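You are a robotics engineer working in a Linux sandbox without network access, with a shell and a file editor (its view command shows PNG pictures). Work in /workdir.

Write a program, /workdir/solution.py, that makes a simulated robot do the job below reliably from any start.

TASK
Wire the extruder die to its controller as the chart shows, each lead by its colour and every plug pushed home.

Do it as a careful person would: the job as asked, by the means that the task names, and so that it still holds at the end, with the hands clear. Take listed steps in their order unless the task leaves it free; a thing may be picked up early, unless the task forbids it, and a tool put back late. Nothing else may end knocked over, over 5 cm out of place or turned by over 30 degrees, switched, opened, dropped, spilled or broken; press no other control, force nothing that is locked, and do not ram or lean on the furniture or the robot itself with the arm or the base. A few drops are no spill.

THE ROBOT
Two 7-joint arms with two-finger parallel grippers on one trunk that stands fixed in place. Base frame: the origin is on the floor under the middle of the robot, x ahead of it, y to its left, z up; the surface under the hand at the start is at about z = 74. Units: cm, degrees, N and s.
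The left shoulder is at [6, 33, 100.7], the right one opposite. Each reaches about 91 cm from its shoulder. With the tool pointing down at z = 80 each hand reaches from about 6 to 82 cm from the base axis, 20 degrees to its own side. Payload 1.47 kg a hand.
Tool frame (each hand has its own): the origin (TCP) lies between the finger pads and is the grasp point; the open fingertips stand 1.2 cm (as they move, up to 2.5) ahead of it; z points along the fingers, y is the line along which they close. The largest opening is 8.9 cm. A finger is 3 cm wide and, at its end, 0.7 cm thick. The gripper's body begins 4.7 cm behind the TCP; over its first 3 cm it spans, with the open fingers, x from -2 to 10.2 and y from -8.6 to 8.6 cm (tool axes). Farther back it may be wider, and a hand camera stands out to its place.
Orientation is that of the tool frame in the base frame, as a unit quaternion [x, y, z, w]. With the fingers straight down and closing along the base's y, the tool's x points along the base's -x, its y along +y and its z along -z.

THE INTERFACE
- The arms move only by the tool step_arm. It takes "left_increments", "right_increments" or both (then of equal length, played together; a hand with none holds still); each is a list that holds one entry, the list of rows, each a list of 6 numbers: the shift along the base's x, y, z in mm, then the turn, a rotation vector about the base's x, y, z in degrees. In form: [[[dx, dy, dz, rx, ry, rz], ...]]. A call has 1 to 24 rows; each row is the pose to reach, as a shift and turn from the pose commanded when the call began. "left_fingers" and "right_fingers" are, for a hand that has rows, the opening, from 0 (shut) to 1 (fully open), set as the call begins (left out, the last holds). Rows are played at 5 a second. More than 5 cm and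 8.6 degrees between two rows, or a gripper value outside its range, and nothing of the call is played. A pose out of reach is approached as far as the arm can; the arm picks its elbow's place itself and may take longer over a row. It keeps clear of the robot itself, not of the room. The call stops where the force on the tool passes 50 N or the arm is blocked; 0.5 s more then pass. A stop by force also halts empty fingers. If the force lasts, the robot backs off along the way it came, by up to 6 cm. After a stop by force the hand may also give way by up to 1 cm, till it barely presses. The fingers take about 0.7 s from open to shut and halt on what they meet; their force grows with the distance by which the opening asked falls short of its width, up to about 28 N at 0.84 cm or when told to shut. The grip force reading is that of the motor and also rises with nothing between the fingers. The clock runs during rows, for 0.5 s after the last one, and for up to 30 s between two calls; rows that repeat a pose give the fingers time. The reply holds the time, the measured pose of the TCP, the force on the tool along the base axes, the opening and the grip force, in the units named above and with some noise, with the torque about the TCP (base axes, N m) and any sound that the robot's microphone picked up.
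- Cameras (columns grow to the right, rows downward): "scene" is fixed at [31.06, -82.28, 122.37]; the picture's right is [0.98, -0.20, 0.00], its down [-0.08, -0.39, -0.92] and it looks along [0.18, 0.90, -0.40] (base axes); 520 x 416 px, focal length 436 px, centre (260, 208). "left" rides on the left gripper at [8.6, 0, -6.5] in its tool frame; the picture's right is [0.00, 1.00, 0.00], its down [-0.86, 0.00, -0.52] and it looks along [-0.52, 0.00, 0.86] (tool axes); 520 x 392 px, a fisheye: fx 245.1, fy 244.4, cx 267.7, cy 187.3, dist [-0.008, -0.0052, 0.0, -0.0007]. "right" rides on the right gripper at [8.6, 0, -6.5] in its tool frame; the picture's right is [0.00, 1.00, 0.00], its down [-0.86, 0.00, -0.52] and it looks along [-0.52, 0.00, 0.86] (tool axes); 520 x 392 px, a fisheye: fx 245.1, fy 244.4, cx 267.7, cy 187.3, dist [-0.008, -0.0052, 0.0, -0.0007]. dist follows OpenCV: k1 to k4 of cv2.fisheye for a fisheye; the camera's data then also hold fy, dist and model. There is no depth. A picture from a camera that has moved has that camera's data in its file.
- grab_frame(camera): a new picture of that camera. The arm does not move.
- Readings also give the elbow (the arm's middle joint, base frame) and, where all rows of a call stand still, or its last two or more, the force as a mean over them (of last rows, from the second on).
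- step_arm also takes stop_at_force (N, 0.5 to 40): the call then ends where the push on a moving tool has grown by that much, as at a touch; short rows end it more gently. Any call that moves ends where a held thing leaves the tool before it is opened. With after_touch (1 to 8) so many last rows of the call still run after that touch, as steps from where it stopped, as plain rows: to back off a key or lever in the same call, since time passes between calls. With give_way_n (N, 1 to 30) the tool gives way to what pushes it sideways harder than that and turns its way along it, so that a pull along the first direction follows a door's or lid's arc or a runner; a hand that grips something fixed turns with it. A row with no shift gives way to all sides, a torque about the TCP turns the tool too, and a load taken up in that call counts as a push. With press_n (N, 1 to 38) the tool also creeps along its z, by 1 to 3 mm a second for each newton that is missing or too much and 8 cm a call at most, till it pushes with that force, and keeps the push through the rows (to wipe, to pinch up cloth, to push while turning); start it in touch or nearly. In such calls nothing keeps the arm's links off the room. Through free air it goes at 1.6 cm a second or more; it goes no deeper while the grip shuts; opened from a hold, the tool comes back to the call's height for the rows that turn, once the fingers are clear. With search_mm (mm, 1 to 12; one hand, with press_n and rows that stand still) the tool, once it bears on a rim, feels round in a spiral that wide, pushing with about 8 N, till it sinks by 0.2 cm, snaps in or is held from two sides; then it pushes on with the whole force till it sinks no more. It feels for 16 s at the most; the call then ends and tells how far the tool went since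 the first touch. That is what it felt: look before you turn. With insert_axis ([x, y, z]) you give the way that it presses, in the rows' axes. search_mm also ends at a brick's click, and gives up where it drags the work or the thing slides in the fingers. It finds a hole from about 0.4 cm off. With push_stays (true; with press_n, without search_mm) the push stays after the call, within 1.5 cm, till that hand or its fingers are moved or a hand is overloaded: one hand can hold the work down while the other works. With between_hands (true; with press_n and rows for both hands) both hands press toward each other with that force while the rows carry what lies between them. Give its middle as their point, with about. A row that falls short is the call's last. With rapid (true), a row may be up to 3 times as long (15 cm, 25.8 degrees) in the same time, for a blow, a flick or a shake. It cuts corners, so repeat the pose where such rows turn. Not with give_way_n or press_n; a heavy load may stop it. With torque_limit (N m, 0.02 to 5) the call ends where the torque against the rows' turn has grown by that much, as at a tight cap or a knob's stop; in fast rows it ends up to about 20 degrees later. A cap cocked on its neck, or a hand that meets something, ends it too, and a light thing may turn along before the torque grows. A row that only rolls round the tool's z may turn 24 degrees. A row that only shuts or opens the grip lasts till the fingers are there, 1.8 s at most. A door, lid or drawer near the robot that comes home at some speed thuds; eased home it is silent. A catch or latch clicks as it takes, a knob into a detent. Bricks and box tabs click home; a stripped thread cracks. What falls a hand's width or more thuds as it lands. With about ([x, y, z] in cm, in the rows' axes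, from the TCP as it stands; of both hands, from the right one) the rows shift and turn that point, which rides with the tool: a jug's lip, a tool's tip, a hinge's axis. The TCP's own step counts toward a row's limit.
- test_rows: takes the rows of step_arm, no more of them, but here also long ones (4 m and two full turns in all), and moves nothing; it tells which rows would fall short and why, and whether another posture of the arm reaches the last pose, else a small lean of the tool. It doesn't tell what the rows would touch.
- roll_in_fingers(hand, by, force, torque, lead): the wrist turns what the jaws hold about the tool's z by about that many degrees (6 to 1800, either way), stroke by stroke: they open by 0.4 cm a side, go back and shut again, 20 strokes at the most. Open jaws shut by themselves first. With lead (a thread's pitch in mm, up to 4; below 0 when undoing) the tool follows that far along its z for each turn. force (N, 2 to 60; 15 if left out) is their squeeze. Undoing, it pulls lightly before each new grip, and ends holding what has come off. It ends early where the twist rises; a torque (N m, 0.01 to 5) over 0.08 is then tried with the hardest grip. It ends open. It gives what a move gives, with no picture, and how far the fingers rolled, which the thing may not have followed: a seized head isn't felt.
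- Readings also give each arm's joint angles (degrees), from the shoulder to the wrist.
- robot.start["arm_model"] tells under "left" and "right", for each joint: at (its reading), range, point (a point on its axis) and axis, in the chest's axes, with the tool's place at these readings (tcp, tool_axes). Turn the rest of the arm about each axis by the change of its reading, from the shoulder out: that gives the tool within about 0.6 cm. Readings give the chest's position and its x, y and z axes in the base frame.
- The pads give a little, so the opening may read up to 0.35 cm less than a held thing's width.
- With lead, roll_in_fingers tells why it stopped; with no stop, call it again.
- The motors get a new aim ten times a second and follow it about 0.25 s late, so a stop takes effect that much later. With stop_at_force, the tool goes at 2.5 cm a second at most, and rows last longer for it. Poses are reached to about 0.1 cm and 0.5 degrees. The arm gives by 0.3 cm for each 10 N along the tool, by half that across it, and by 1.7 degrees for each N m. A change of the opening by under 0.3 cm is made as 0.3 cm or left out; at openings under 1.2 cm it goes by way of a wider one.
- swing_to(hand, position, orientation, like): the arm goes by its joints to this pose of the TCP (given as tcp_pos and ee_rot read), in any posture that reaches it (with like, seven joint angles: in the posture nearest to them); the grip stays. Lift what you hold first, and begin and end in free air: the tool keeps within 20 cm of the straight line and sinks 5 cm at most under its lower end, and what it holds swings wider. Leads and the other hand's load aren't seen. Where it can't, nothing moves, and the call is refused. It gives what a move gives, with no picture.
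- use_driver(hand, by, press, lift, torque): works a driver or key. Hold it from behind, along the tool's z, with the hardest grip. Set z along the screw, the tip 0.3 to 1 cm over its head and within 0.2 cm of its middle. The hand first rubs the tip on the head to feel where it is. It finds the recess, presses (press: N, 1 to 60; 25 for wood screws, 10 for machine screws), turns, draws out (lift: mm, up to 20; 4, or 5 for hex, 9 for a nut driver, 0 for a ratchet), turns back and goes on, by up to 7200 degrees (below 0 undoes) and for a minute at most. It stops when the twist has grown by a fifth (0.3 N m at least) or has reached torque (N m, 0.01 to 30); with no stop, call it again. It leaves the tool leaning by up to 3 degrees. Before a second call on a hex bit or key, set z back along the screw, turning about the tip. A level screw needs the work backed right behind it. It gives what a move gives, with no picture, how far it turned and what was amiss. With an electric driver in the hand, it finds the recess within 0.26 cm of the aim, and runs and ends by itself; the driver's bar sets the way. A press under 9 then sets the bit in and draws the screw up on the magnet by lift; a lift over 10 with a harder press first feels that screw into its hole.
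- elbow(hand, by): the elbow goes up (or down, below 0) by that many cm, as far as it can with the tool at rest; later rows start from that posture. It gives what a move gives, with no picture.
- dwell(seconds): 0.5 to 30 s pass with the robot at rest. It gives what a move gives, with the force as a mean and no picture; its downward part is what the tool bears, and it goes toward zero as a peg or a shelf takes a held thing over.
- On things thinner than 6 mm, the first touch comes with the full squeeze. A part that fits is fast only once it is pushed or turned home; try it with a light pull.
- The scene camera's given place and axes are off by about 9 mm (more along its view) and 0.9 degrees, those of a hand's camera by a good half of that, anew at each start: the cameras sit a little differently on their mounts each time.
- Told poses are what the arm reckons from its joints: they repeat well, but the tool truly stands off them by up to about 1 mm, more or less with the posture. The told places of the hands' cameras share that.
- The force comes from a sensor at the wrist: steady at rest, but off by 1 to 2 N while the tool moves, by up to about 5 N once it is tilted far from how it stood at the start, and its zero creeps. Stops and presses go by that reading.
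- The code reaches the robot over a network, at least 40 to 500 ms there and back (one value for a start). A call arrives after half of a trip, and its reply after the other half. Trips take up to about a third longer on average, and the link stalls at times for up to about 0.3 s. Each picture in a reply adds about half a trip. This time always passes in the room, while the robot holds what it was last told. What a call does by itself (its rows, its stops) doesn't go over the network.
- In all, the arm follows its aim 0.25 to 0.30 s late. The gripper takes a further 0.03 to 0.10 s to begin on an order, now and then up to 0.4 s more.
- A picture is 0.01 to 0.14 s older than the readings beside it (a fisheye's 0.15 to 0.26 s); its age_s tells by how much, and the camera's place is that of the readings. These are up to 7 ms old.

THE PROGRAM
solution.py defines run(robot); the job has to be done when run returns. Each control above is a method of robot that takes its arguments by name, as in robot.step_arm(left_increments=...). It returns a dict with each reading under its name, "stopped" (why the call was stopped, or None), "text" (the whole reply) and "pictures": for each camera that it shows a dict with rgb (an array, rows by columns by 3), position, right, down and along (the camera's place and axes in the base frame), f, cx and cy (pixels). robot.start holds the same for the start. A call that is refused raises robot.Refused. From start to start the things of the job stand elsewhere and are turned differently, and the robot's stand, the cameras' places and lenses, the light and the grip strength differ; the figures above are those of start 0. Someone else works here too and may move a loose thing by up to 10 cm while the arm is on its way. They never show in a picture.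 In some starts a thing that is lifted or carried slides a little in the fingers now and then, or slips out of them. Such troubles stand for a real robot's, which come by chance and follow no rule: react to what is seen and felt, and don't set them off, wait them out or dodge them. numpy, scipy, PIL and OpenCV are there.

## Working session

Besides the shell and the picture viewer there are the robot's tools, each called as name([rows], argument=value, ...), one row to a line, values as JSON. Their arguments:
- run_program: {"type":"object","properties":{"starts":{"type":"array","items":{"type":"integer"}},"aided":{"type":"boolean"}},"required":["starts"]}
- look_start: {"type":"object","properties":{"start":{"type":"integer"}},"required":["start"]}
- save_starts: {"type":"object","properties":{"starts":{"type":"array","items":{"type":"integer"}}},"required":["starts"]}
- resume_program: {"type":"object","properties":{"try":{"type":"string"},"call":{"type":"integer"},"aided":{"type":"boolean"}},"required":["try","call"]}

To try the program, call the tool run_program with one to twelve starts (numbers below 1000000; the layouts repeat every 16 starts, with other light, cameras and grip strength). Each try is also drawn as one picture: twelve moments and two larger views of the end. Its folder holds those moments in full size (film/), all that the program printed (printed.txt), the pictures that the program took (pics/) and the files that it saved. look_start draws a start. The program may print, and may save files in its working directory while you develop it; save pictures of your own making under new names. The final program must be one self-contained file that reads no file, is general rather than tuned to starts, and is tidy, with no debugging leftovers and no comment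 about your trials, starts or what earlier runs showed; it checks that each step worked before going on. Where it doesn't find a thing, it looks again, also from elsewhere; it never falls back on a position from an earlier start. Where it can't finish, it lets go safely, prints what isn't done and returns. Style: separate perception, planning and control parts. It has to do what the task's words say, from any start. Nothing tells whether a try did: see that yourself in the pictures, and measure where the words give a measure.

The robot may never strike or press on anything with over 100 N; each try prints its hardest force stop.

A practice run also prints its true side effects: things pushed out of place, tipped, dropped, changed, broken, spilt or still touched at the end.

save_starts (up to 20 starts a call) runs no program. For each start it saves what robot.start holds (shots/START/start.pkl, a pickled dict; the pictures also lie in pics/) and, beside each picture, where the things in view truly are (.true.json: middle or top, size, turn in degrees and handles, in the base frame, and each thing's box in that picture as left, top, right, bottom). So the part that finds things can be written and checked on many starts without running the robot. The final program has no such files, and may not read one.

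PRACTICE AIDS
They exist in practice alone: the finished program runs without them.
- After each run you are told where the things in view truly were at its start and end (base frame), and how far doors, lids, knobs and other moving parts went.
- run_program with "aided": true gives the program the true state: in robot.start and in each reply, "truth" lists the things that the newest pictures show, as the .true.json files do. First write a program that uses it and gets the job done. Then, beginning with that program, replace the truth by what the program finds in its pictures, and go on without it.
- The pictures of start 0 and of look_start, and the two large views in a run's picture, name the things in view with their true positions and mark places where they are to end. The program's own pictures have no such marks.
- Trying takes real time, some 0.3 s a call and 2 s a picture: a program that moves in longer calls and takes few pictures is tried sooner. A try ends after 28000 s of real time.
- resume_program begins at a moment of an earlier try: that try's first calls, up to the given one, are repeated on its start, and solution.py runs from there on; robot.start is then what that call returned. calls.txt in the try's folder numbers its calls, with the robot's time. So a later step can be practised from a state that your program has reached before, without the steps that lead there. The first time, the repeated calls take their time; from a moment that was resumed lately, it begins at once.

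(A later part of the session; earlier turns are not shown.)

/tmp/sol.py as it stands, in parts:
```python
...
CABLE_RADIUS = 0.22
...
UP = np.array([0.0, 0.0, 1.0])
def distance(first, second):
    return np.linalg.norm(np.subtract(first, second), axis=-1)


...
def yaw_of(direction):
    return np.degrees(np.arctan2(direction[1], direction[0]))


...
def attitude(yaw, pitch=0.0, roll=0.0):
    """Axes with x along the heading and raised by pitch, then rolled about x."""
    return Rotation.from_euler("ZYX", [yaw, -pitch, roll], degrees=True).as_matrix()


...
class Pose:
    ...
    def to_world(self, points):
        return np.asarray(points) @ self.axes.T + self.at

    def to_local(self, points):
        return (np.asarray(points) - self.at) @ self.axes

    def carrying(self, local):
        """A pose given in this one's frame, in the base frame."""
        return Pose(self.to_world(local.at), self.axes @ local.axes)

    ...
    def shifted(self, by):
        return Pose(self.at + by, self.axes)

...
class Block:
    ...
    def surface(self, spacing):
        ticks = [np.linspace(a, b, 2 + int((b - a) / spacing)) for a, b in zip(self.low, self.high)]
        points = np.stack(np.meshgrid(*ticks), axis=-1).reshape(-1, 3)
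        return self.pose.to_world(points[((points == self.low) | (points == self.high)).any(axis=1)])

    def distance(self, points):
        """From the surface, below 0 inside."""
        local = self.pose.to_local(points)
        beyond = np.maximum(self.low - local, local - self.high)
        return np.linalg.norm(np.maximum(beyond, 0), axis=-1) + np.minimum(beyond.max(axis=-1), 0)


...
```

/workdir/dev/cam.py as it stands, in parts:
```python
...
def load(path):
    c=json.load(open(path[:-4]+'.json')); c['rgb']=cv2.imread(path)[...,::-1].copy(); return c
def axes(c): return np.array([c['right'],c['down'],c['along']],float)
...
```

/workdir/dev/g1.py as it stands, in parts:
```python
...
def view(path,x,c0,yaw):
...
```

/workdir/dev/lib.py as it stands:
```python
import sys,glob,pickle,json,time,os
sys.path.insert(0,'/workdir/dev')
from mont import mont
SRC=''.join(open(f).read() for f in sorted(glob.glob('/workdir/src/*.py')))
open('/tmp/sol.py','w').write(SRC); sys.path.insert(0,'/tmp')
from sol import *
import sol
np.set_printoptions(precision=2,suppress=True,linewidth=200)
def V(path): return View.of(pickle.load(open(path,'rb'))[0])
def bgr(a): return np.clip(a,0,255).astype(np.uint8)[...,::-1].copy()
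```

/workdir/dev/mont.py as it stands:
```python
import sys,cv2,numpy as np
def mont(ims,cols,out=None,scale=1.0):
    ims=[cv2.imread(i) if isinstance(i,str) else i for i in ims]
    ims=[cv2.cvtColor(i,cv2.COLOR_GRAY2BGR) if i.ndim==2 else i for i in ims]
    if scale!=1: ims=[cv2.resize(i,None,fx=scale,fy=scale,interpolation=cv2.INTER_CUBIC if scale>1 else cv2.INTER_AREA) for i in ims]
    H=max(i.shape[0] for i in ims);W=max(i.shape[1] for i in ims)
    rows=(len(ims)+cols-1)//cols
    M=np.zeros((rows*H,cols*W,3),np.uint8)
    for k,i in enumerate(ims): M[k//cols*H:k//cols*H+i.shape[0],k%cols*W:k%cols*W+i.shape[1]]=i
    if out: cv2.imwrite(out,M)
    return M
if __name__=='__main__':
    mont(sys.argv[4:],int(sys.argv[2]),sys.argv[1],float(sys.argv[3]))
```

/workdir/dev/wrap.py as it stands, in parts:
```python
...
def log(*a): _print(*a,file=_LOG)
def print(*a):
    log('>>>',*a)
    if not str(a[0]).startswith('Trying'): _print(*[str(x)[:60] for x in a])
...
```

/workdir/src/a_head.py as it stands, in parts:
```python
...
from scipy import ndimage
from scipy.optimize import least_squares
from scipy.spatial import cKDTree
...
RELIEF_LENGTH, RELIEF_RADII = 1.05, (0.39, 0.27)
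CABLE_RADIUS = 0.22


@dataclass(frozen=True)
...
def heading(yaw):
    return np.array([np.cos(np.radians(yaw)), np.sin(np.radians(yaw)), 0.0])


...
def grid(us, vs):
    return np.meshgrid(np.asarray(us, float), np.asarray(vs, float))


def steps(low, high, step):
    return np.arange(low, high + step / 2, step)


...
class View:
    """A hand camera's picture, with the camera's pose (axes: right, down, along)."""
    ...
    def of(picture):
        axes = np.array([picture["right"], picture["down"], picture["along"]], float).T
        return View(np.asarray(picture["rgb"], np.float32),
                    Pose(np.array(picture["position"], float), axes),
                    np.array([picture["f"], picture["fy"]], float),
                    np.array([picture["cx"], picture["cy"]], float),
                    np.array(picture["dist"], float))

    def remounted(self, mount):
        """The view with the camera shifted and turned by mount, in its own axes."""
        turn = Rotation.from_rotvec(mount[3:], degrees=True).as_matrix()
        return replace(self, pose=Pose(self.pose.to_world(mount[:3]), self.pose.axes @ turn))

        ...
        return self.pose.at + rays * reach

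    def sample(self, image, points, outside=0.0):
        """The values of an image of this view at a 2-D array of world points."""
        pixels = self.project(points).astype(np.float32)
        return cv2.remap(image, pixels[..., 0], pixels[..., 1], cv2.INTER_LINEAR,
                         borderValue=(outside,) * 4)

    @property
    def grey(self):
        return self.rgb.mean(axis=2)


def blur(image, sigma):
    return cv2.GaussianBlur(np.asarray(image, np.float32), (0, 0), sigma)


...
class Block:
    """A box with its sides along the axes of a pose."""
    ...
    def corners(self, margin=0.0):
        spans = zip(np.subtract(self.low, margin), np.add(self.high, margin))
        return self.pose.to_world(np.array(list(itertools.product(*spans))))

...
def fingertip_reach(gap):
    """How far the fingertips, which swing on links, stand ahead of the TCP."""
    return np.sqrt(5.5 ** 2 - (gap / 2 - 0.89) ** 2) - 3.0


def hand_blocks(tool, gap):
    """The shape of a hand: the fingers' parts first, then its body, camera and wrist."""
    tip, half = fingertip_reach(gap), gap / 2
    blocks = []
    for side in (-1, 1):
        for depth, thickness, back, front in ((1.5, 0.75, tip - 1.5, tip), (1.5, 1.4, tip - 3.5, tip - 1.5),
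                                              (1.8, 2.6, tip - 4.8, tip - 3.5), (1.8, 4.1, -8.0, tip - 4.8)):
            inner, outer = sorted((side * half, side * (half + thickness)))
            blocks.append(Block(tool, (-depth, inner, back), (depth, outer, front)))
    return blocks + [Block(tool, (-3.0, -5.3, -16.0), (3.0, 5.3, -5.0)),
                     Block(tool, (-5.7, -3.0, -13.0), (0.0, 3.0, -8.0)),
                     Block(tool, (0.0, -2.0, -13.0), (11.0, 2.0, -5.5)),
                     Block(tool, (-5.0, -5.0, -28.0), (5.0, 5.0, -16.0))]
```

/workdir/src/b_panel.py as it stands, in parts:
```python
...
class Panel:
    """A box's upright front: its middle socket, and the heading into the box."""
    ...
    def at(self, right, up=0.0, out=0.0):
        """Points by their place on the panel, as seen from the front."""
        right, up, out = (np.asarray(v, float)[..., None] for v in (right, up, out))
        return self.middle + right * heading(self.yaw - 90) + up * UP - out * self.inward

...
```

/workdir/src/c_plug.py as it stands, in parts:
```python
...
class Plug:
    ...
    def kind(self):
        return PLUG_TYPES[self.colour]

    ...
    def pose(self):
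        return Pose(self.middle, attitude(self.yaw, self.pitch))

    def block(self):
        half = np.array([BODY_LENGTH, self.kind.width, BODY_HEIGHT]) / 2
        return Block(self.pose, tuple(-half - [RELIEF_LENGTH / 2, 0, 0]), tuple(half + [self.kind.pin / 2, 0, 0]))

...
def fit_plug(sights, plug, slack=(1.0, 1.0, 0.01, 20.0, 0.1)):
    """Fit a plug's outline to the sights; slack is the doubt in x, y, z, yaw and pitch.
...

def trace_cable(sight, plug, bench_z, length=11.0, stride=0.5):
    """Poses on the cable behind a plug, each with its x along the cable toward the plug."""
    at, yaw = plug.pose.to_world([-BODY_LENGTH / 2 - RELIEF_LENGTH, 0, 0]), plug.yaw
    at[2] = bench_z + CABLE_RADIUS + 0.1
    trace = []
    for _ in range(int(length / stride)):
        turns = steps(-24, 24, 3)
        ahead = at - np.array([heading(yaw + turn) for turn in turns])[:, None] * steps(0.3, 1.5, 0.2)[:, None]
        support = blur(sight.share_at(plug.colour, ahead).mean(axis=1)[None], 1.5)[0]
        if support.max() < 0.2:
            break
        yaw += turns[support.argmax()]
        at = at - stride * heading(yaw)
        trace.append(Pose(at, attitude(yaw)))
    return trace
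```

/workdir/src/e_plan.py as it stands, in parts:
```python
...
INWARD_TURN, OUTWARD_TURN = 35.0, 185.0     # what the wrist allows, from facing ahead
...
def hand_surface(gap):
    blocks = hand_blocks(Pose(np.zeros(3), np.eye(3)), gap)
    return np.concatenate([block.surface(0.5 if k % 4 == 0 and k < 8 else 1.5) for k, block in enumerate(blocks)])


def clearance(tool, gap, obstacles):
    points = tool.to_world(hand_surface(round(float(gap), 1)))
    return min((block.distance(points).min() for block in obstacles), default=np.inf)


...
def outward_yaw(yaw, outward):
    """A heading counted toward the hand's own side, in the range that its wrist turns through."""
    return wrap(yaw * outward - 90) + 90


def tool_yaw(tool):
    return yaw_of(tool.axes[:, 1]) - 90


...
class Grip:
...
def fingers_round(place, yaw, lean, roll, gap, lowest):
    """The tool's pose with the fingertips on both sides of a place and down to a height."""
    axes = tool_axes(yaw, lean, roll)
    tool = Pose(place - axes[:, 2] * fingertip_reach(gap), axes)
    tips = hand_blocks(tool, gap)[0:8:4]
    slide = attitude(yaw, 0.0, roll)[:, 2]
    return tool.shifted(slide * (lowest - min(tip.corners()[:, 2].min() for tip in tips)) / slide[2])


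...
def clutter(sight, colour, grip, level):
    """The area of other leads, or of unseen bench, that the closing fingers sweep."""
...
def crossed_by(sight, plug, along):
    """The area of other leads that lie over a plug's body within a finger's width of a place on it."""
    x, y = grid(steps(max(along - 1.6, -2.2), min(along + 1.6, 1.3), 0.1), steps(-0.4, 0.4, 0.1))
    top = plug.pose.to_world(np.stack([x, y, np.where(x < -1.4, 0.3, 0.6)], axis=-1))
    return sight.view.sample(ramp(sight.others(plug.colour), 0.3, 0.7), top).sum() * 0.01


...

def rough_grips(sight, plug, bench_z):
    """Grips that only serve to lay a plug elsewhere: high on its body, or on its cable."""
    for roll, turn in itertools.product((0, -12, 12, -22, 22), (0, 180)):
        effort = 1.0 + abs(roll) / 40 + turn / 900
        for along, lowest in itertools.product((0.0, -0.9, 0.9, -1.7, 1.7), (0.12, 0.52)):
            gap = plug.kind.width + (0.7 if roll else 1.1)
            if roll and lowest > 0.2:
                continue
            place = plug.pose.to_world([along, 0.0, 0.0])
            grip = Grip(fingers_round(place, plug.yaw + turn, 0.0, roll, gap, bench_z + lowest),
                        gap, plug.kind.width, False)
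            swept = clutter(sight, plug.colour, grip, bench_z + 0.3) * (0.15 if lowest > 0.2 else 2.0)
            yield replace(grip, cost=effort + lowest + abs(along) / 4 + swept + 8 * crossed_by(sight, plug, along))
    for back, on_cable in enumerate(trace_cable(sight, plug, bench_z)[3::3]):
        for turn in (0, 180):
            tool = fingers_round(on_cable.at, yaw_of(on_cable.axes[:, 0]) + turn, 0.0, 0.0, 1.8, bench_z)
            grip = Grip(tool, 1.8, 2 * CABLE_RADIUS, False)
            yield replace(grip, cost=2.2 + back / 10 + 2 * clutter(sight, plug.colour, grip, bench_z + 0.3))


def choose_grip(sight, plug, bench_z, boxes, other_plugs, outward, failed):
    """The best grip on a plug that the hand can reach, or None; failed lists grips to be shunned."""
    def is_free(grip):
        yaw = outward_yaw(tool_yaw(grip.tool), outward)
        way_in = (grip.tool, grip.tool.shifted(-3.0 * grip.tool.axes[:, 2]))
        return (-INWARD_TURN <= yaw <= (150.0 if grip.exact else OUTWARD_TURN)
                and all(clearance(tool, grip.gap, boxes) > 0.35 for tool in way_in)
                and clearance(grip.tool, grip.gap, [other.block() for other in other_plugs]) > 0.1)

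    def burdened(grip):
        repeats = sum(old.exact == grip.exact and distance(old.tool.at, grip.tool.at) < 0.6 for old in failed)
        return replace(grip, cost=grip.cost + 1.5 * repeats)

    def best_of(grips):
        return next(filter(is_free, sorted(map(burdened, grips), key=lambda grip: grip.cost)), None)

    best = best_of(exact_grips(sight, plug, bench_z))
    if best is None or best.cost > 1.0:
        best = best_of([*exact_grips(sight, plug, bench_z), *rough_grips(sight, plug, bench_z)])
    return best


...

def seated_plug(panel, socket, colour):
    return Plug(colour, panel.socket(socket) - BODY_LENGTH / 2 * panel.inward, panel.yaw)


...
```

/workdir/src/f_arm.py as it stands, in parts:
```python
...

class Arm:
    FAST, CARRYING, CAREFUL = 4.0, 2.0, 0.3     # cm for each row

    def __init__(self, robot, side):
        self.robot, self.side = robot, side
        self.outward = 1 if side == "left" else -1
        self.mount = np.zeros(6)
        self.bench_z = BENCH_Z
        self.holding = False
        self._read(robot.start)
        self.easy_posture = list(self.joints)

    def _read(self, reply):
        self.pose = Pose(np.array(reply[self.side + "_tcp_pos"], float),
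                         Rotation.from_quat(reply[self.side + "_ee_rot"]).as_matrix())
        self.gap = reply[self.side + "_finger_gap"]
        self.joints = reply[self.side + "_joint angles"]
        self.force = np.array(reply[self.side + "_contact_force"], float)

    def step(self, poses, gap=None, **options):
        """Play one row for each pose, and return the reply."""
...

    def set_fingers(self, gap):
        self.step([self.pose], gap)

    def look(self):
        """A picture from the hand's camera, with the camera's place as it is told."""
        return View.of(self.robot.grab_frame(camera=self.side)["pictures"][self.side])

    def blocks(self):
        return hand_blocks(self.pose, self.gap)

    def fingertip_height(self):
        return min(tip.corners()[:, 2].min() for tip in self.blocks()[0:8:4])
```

```bash
cd /workdir && cat dev/t_lay.py | head -40; ls runs/008_start22; python3 dev/t_lay.py 2>&1 | cut -c1-200 | head -40
```

```text
from lib import *
from t_plug import tplug
names=set()
for i in range(16):
    T={}
    for f in glob.glob(f'../shots/{i}/pics/*.true.json'):
        for t in json.load(open(f))['things']: T[t['name'],tuple(t['centre'])]=t
    T=list(T.values()); names|={t['name'] for t in T}
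    N={t['name']:t for t in T}
    if i==0: print([ (t['name'],t.get('size'),t['centre']) for t in T if 'plug' not in t['name'] and 'lead' not in t['name']])
    B=[Panel(np.r_[(np.array(N[n]['centre'])-6.5*heading(N[n]['yaw']+90))[:2],78.9],N[n]['yaw']+90) for n in ('extruder die','heater controller') if n in N]
    P=[tplug(t) for t in T if 'plug' in t['name']]
    d=sorted((round(float(b.housing(14).distance(p.middle)),1),p.colour,k) for p in P for k,b in enumerate(B))
    fx=np.mean([b.middle[0] for b in B]); 
    print(i,len(P),[(b.middle[:2].round(0).tolist(),round(b.yaw)) for b in B],d[:2],'x rel',np.round([min(p.middle[0] for p in P)-fx,max(p.middle[0] for p in P)-fx]),'y',np.round([min(p.middle[1] for p in P),max(p.middle[1] for p in P)]))
print(names)
calls.txt
ch.pkl
ch.png
film
film.png
log.txt
ol.pkl
ol.png
or.pkl
or.png
pics
pl.pkl
pl.png
pr.pkl
pr.png
printed.txt
solution.py
truth.pkl
numpy/_core/fromnumeric.py:3860: RuntimeWarning: Mean of empty slice.
  return _methods._mean(a, axis=axis, dtype=dtype,
numpy/_core/_methods.py:144: RuntimeWarning: invalid value encountered in scalar divide
  ret = ret.dtype.type(ret / rcount)
[]
Traceback (most recent call last):
  File "/workdir/dev/t_lay.py", line 15, in <module>
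    print(i,len(P),[(b.middle[:2].round(0).tolist(),round(b.yaw)) for b in B],d[:2],'x rel',np.round([min(p.middle[0] for p in P)-fx,max(p.middle[0] for p in P)-fx]),'y',np.round([min(p.middle[1] for 
                                                                                                      ~~~^^^^^^^^^^^^^^^^^^^^^^^^
ValueError: min() iterable argument is empty
```

```bash
cd /workdir/dev && python3 t_lay.py 2>&1 | cut -c1-170 | head -18; cd ../runs; python3 ../dev/mont.py /tmp/m.png 3 1.0 008_start22/ol.png 008_start25/or.png 008_start20/or.png 008_start22/or.png 008_start25/ol.png 008_start19/ol.png
```

```text
[('heater controller', [23.0, 13.0, 14.4], [62.8, -11.9, 81.2])]
Traceback (most recent call last):
  File "/workdir/dev/t_lay.py", line 13, in <module>
    d=sorted((round(float(b.housing(14).distance(p.middle)),1),p.colour,k) for p in P for k,b in enumerate(B))
  File "/workdir/dev/t_lay.py", line 13, in <genexpr>
    d=sorted((round(float(b.housing(14).distance(p.middle)),1),p.colour,k) for p in P for k,b in enumerate(B))
                          ~~~~~~~~~^^^^
TypeError: Panel.housing() takes 1 positional argument but 2 were given
```

View /tmp/m.png

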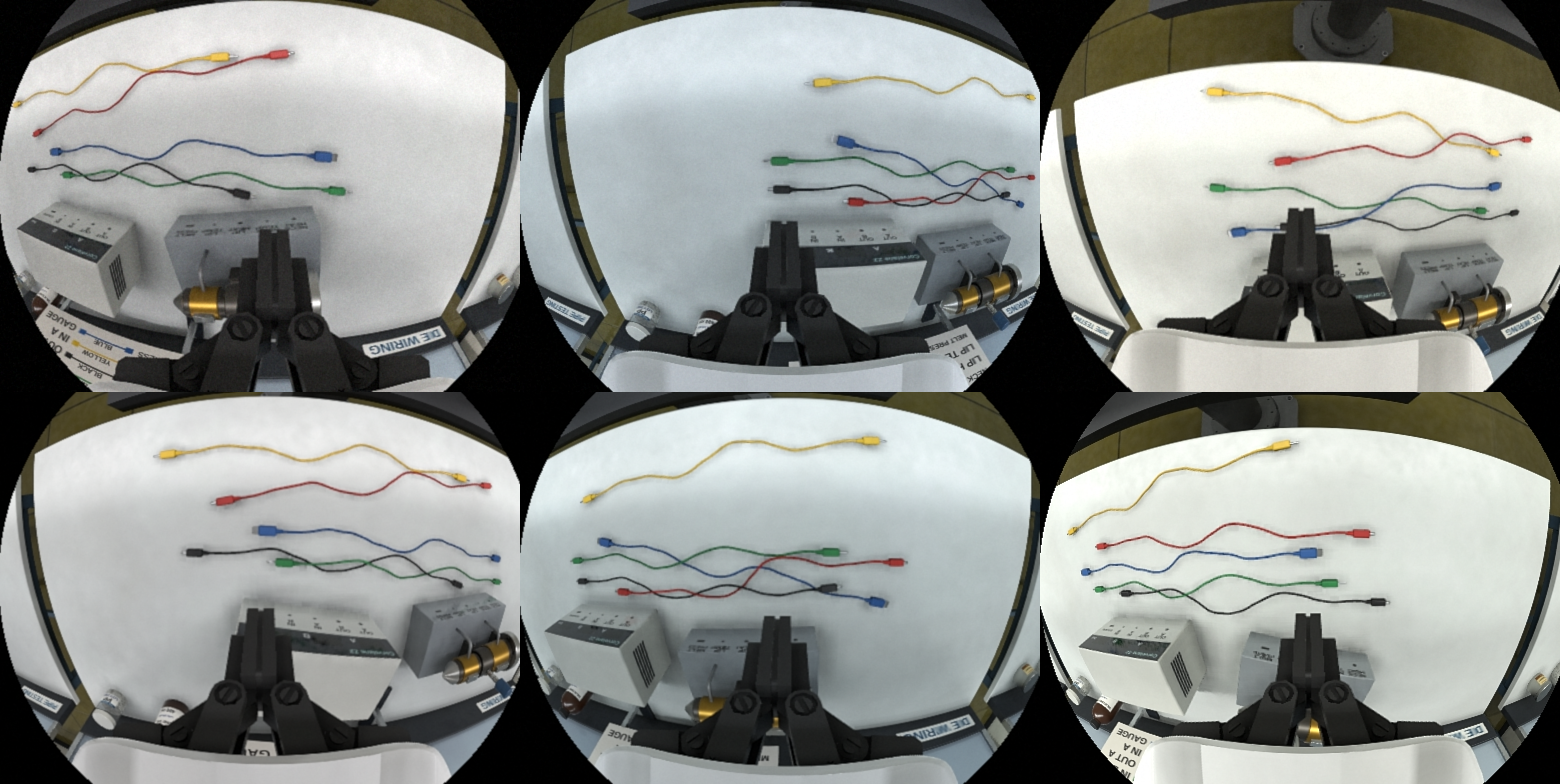

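```bash
cd /workdir/runs/011_start4 && python3 ../../dev/mont.py /tmp/m.png 2 1.3 v029r.png v037r.png v012l.png v020l.png
```

```text
(no output)
```

View /tmp/m.png

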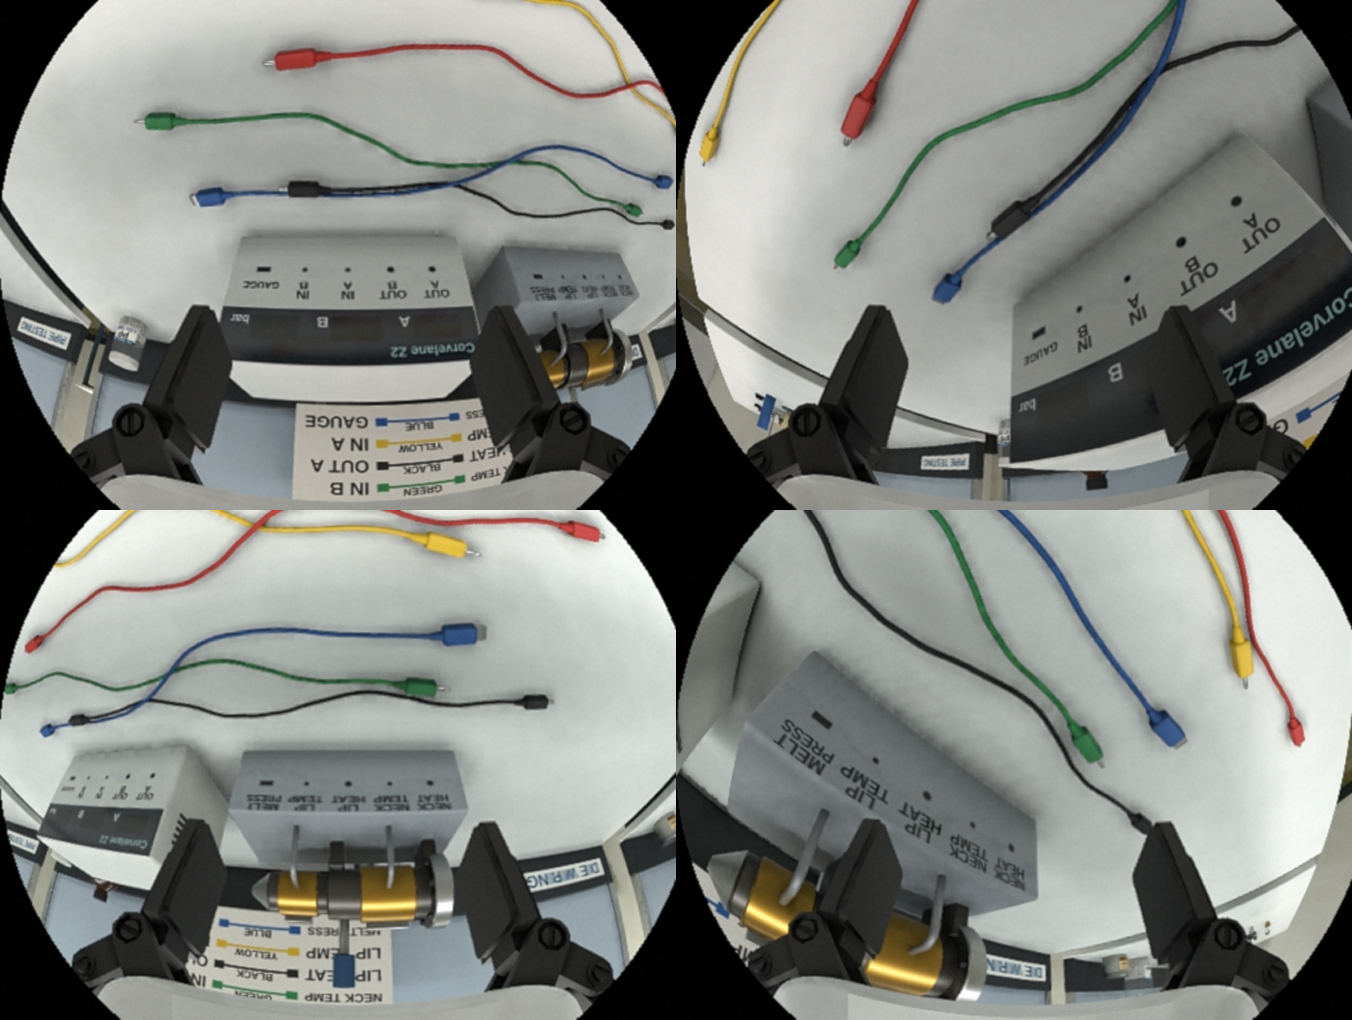

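```bash
cd /workdir && grep -n "heard" runs/011_start4/log.txt | grep -v "heard: snap" | cut -c1-220; grep -o "heard: [a-z ,]*" runs/011_start4/log.txt | sort | uniq -c; grep -n "pres=" runs/012_start4/log.txt | cut -c1-60; cat runs/011_start4/printed.txt | cut -c1-200 | head
```

```text
882:683 t1487 r n7 stop=4 [ 51.67 -14.21  76.9 ] y-15 l14.1 F-0,-0,-1 g 2.64 J-129,-22,154,133,-1,16,-137 heard: pop stops so far: 2, the hardest at 76 N
      1 heard: pop stops so far
      1 heard: snap it sank and bears again, or is held from
      7 heard: snap stops so far
17: 15 t104 r n3 pres=9 sear=5 [ 61.08 -19.8   81.08] y5 l14
81: 57 t182 r n3 pres=9 sear=5 [ 61.41 -23.79  81.17] y6 l14
131: 87 t239 l n3 pres=9 sear=5 [61.23 21.57 81.27] y0 l13.8
Not done: the black lead isn't plugged into the controller o
Not done: the yellow lead isn't plugged into the controller 
```

```bash
cd /workdir && python3 - <<'EOF'
import re
p='src/a_head.py'; s=open(p).read()
i=s.index('def hand_blocks(tool, gap):')
s=s[:i]+'''def fingertips(tool, gap):
    tip = fingertip_reach(gap)
    return [Block(tool, (-1.5, side, tip - 1.4), (1.5, side + 0.72, tip)) for side in (gap / 2, -gap / 2 - 0.72)]


def gripper_blocks(tool, gap):
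    """The shape of the fingers, of the knuckles that they swing on and of the gripper's front."""
    tip, half, knuckle = fingertip_reach(gap), gap / 2, 5.45 + 0.36 * gap
    blocks = fingertips(tool, gap)
    for depth, outer, back, front in ((1.5, half + 1.3, tip - 3.2, tip - 1.4), (1.6, half + 1.8, tip - 4.5, tip - 3.2),
                                      (1.6, knuckle - 1.4, -4.2, tip - 4.5), (1.8, knuckle, -7.5, -4.2)):
        blocks += [Block(tool, (-depth, low, back), (depth, high, front))
                   for low, high in ((half, outer), (-outer, -half))]
    return blocks + [Block(tool, (-2.4, -5.2, -8.0), (2.4, 5.2, -4.7))]


def hand_blocks(tool, gap):
    """The shape of a whole hand: the gripper, its body, its connector, the camera and the wrist."""
    return gripper_blocks(tool, gap) + [Block(tool, (-3.7, -5.2, -16.0), (3.7, 5.2, -8.0)),
                                        Block(tool, (-5.5, -2.0, -13.0), (0.0, 2.0, -8.0)),
                                        Block(tool, (0.0, -2.0, -13.0), (11.0, 2.0, -5.5)),
                                        Block(tool, (-5.1, -5.1, -28.0), (5.1, 5.1, -16.0))]


def lowest_point(tool, gap):
    return min(tip.corners()[:, 2].min() for tip in fingertips(tool, gap))

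'''
s=s.replace('''    @property
    def grey(self):''','''    @functools.cached_property
    def grey(self):''')
s=s.replace('from scipy.optimize import least_squares','from scipy.optimize import least_squares, minimize')
s=s.replace('''CABLE_RADIUS = 0.22
''','''CABLE_RADIUS = 0.22
CATCH_DEPTH = 0.37          # a plug meets its socket's catch this far short of home
''')
open(p,'w').write(s)

p='src/b_panel.py'; s=open(p).read()
s+='''

def label_strip(view, panel, reach=10.4):
    """The band of a panel that its labels stand in, squared up and freed of shading."""
    right, up = grid(steps(-reach, reach, 0.2), steps(0.8, 3.4, 0.2))
    face = np.log(blur(view.sample(view.grey, panel.at(right, up)), 1.3) + 8.0)
    return face - cv2.blur(face, (21, 1))


def track_panel(view, panel, strip):
    """Where a panel with this label strip stands now, and how well it matches there, up to 1."""
    def moved(start, x):
        return Panel(start.at(x[0], 0.0, x[1]), start.yaw + 5.0 * x[2])

    def likeness(candidate, slide=0.0):
        return cv2.matchTemplate(label_strip(view, candidate, 10.4 + slide), strip, cv2.TM_CCOEFF_NORMED)[0]

    def refined(start):
        fit = minimize(lambda x: -likeness(moved(start, x))[0], np.zeros(3), method="Nelder-Mead",
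                       options={"initial_simplex": np.eye(4, 3) * 0.25, "xatol": 0.01, "fatol": 0.01})
        return moved(start, fit.x), -fit.fun

    nearby = refined(panel)
    if nearby[1] > 0.8:
        return nearby
    guesses = (moved(panel, (0.0, out, turn)) for out in steps(-12, 12, 0.3) for turn in steps(-6, 6, 0.5))
    guess = max(guesses, key=lambda candidate: likeness(candidate, 12.0).max())
    return refined(moved(guess, (0.2 * likeness(guess, 12.0).argmax() - 12.0, 0.0, 0.0)))

'''
open(p,'w').write(s)
EOF
cat > dev/t_track.py <<'EOF'
from lib import *
R='/workdir/runs/011_start4/'
cal=pickle.load(open(R+'cal.pk','rb'))
def VV(n,mount):
    p,t=pickle.load(open(R+n+'.pk','rb')); p['rgb']=cv2.imread(R+n+'.png')[...,::-1]; return View.of(p).remounted(mount),t
for (m,y,mount,*_),ref,names,nm in ((cal[0],'v012l',['v022l','v060l','v085l','v113l','v151l','v211l','v313l'],'extruder die'),(cal[1],'v029r',['v039r','v047r','v086r','v114r','v139r','v152r','v212r','v266r','v314r'],'heater controller')):
    P=Panel(m,y); strip=label_strip(VV(ref,mount)[0],P)
    for n in names:
        if not os.path.exists(R+n+'.pk'): continue
        v,t=VV(n,mount); t0=time.time(); Q,s=track_panel(v,P,strip)
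        T=[x for x in t or [] if x['name']==nm]
        print(n,Q.middle-P.middle,'%.2f'%(Q.yaw-P.yaw),'score %.2f'%s,'%.1fs'%(time.time()-t0),T and (np.array(T[0]['centre'])-6.5*heading(T[0]['yaw']+90)-P.middle,round(T[0]['yaw']+90-P.yaw,1)))
EOF
cd dev && python3 t_track.py
```

```text
v022l [0.05 0.03 0.  ] 0.33 score 0.96 0.0s (array([0.05, 0.09, 6.75]), np.float64(0.4))
v060l [0.01 0.01 0.  ] 0.15 score 0.88 0.0s []
v085l [-0.04  0.02  0.  ] 0.03 score 0.86 0.0s []
v039r [-0.02  0.03  0.  ] -0.09 score 0.98 0.0s (array([ 0.09, -0.08,  2.3 ]), np.float64(0.0))
v047r [0.13 0.06 0.  ] -0.04 score 0.98 0.0s (array([ 0.09, -0.08,  2.3 ]), np.float64(0.0))
v086r [0.09 0.07 0.  ] -0.16 score 0.98 0.0s (array([ 0.09, -0.08,  2.3 ]), np.float64(0.0))
v114r [ 0.22 -0.06  0.  ] 0.49 score 0.93 0.0s (array([ 0.19, -0.08,  2.3 ]), np.float64(0.0))
v139r [0.36 0.02 0.  ] -0.15 score 0.93 0.0s (array([ 0.39, -0.08,  2.3 ]), np.float64(0.0))
v152r [ 3.55 -1.14  0.  ] 13.77 score 0.94 1.6s []
v212r [ 3.45 -1.13  0.  ] 13.70 score 0.92 1.5s []
v266r [ 3.53 -1.14  0.  ] 13.64 score 0.93 1.6s []
v314r [ 3.57 -1.17  0.  ] 13.66 score 0.92 1.5s []
```

```bash
cd /workdir && python3 - <<'EOF'
p='src/e_plan.py'; s=open(p).read()
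s=s.replace('''    return np.concatenate([block.surface(0.5 if k % 4 == 0 and k < 8 else 1.5) for k, block in enumerate(blocks)])
''','''    return np.concatenate([block.surface(0.5) for block in blocks[:2]] + [block.surface(1.2) for block in blocks[2:]])
''')
s=s.replace('''    tips = hand_blocks(tool, gap)[0:8:4]
    slide = attitude(yaw, 0.0, roll)[:, 2]
    return tool.shifted(slide * (lowest - min(tip.corners()[:, 2].min() for tip in tips)) / slide[2])
''','''    slide = attitude(yaw, 0.0, roll)[:, 2]
    return tool.shifted(slide * (lowest - lowest_point(tool, gap)) / slide[2])
''')
i=s.index('def rough_grips'); j=s.index('def choose_grip')
s=s[:i]+'''def rough_grips(sight, plug, bench_z):
    """Grips that only serve to lay a plug elsewhere: high on its body, tilted sideways, or on its cable."""
    postures = [(0, 0.12), (0, 0.52)] + [(side * roll, 0.03) for roll in (10, 16, 21, 25) for side in (-1, 1)]
    for (roll, lowest), along, turn in itertools.product(postures, (0.0, -0.9, 0.9, -1.7, 1.7), (0, 180)):
        gap = plug.kind.width + (0.7 if roll else 1.1)
        place = plug.pose.to_world([along, 0.0, 0.0])
        grip = Grip(fingers_round(place, plug.yaw + turn, 0.0, roll, gap, bench_z + lowest), gap, plug.kind.width, False)
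        swept = clutter(sight, plug.colour, grip, bench_z + 0.3) * (0.15 if lowest > 0.2 else 1.0)
        effort = 1.0 + (roll / 24) ** 2 + turn / 900 + lowest + abs(along) / 4
        yield replace(grip, cost=effort + swept + 8 * crossed_by(sight, plug, along))
    for on_cable, turn in itertools.product(trace_cable(sight, plug, bench_z)[3::3], (0, 180)):
        tool = fingers_round(on_cable.at, yaw_of(on_cable.axes[:, 0]) + turn, 0.0, 0.0, 1.8, bench_z)
        grip = Grip(tool, 1.8, 2 * CABLE_RADIUS, False)
        effort = 2.0 + distance(on_cable.at, plug.middle) / 15
        yield replace(grip, cost=effort + 2 * clutter(sight, plug.colour, grip, bench_z + 0.3))


def way_in(grip):
    """Poses on the way down to a grip, the grip's own first."""
    return [grip.tool.shifted(-back * grip.tool.axes[:, 2]) for back in (0.0, 3.0, 6.0, 9.0)]


'''+s[j:]
s=s.replace('''        way_in = (grip.tool, grip.tool.shifted(-3.0 * grip.tool.axes[:, 2]))
        return (-INWARD_TURN <= yaw <= (150.0 if grip.exact else OUTWARD_TURN)
                and all(clearance(tool, grip.gap, boxes) > 0.35 for tool in way_in)
''','''        return (-INWARD_TURN <= yaw <= (150.0 if grip.exact else OUTWARD_TURN)
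                and all(clearance(tool, grip.gap, boxes) > 0.35 for tool in way_in(grip))
''')
i=s.index('def seated_plug')
s=s[:i]+'''def laying_pose(tool, gap, held, spot, outward, lowest):
    """Where the hand has to go for the plug that it holds to lie on a spot, turned for an exact grip."""
    plug = tool.carrying(held)
    plug_yaw, hand_yaw = (outward_yaw(yaw, outward) for yaw in (yaw_of(plug.axes[:, 0]), tool_yaw(tool)))
    turn = np.clip(plug_yaw, -5.0, 120.0) - plug_yaw
    turn = np.clip(hand_yaw + turn, -INWARD_TURN, OUTWARD_TURN) - hand_yaw
    turned = Pose(tool.at, attitude(outward * turn) @ tool.axes)
    shift = spot - turned.to_world(held.at)
    if np.linalg.norm(held.at) > 4.5:
        turned, shift = tool, (spot - plug.at) * 1.4
    return turned.shifted([*shift[:2], lowest - lowest_point(turned, gap)])


'''+s[i:]
open(p,'w').write(s)

p='src/c_plug.py'; s=open(p).read()
s=s.replace('length=11.0, stride=0.5','length=22.0, stride=0.5')
s+='''
def standing_out(sight, home):
    """How far a plug stands out of its place in a socket, or None if it isn't seen there."""
    guesses = [replace(home, middle=home.pose.to_world([-out, 0.0, 0.0])) for out in (0.0, 0.8)]
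    plug, match = max((fit_plug([sight], guess, (0.5, 0.5, 0.01, 3.0, 0.1)) for guess in guesses), key=lambda fit: fit[1])
    return -home.pose.to_local(plug.middle)[0] if match > 0.45 else None


'''
open(p,'w').write(s)

p='src/f_arm.py'; s=open(p).read()
s=s.replace('''        self.holding = False
''','''        self.held = None            # the pose in the hand of the plug that it holds
        self.heard_pop = False
''')
s=s.replace('''        self.force = np.array(reply[self.side + "_contact_force"], float)
''','''        self.force = np.array(reply[self.side + "_contact_force"], float)
        self.heard_pop |= heard("pop", reply)
''')
s=s.replace('''class Arm:
''','''def heard(sound, reply):
    return any(line.startswith("heard") and sound in line for line in reply.get("text", "").splitlines())


class Arm:
''')
s=s.replace('''    def set_fingers(self, gap):
        self.step([self.pose], gap)
''','''    def set_fingers(self, gap, sink=0.0):
        self.step([self.pose.shifted(-sink * UP)] * 4, gap)
''')
s=s.replace('''        return View.of(self.robot.grab_frame(camera=self.side)["pictures"][self.side])

    def blocks(self):
        return hand_blocks(self.pose, self.gap)

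    def fingertip_height(self):
        return min(tip.corners()[:, 2].min() for tip in self.blocks()[0:8:4])
''','''        reply = self.robot.grab_frame(camera=self.side)
        self.heard_pop |= heard("pop", reply)
        return View.of(reply["pictures"][self.side])

    def fingertip_height(self):
        return lowest_point(self.pose, self.gap)
''')
open(p,'w').write(s)
EOF
grep -n "heard" runs/011_start4/calls.txt | head -3; python3 - <<'EOF'
import pickle
d=pickle.load(open('/workdir/shots/0/start.pkl','rb')); print(d.keys()); print(d.get('text'))
EOF
```

```text
dict_keys(['stopped', 'text', 'clock', 'left_tcp_pos', 'left_ee_rot', 'left_contact_force', 'left_moment', 'left_finger_gap', 'left_finger_force', 'left_joint angles', 'left_elbow', 'right_tcp_pos', 'right_ee_rot', 'right_contact_force', 'right_moment', 'right_finger_gap', 'right_finger_force', 'right_joint angles', 'right_elbow', 'chest position', 'chest axes', 'pictures', 'arm_model'])
clock: 0.0
left_tcp_pos: [35.35, 16.9, 111.0]
left_ee_rot: [0.0, 1.0, 0.001, 0.0]
left_contact_force: [0.0, 0.0, 0.0]
left_moment: [0.0, 0.0, 0.0]
left_finger_gap: 8.88
left_finger_force: 0.0
left_joint angles: [69.1, -32.1, -28.3, 118.6, -14.6, 90.4, -135.5]
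left_elbow: [4.2, 44.79, 128.0]
right_tcp_pos: [42.42, -18.48, 106.94]
right_ee_rot: [0.001, 1.0, 0.0, -0.001]
right_contact_force: [0.0, 0.0, 0.0]
right_moment: [0.0, 0.0, 0.0]
right_finger_gap: 8.88
right_finger_force: 0.0
right_joint angles: [72.8, -23.9, -41.4, 116.8, -15.6, 82.0, -143.7]
right_elbow: [6.9, -41.89, 129.09]
chest position: [-0.01, -0.01, 100.7]
chest axes: [[1.0, 0.0, 0.0], [0.0, 1.0, 0.0], [0.0, 0.0, 1.0]]
```

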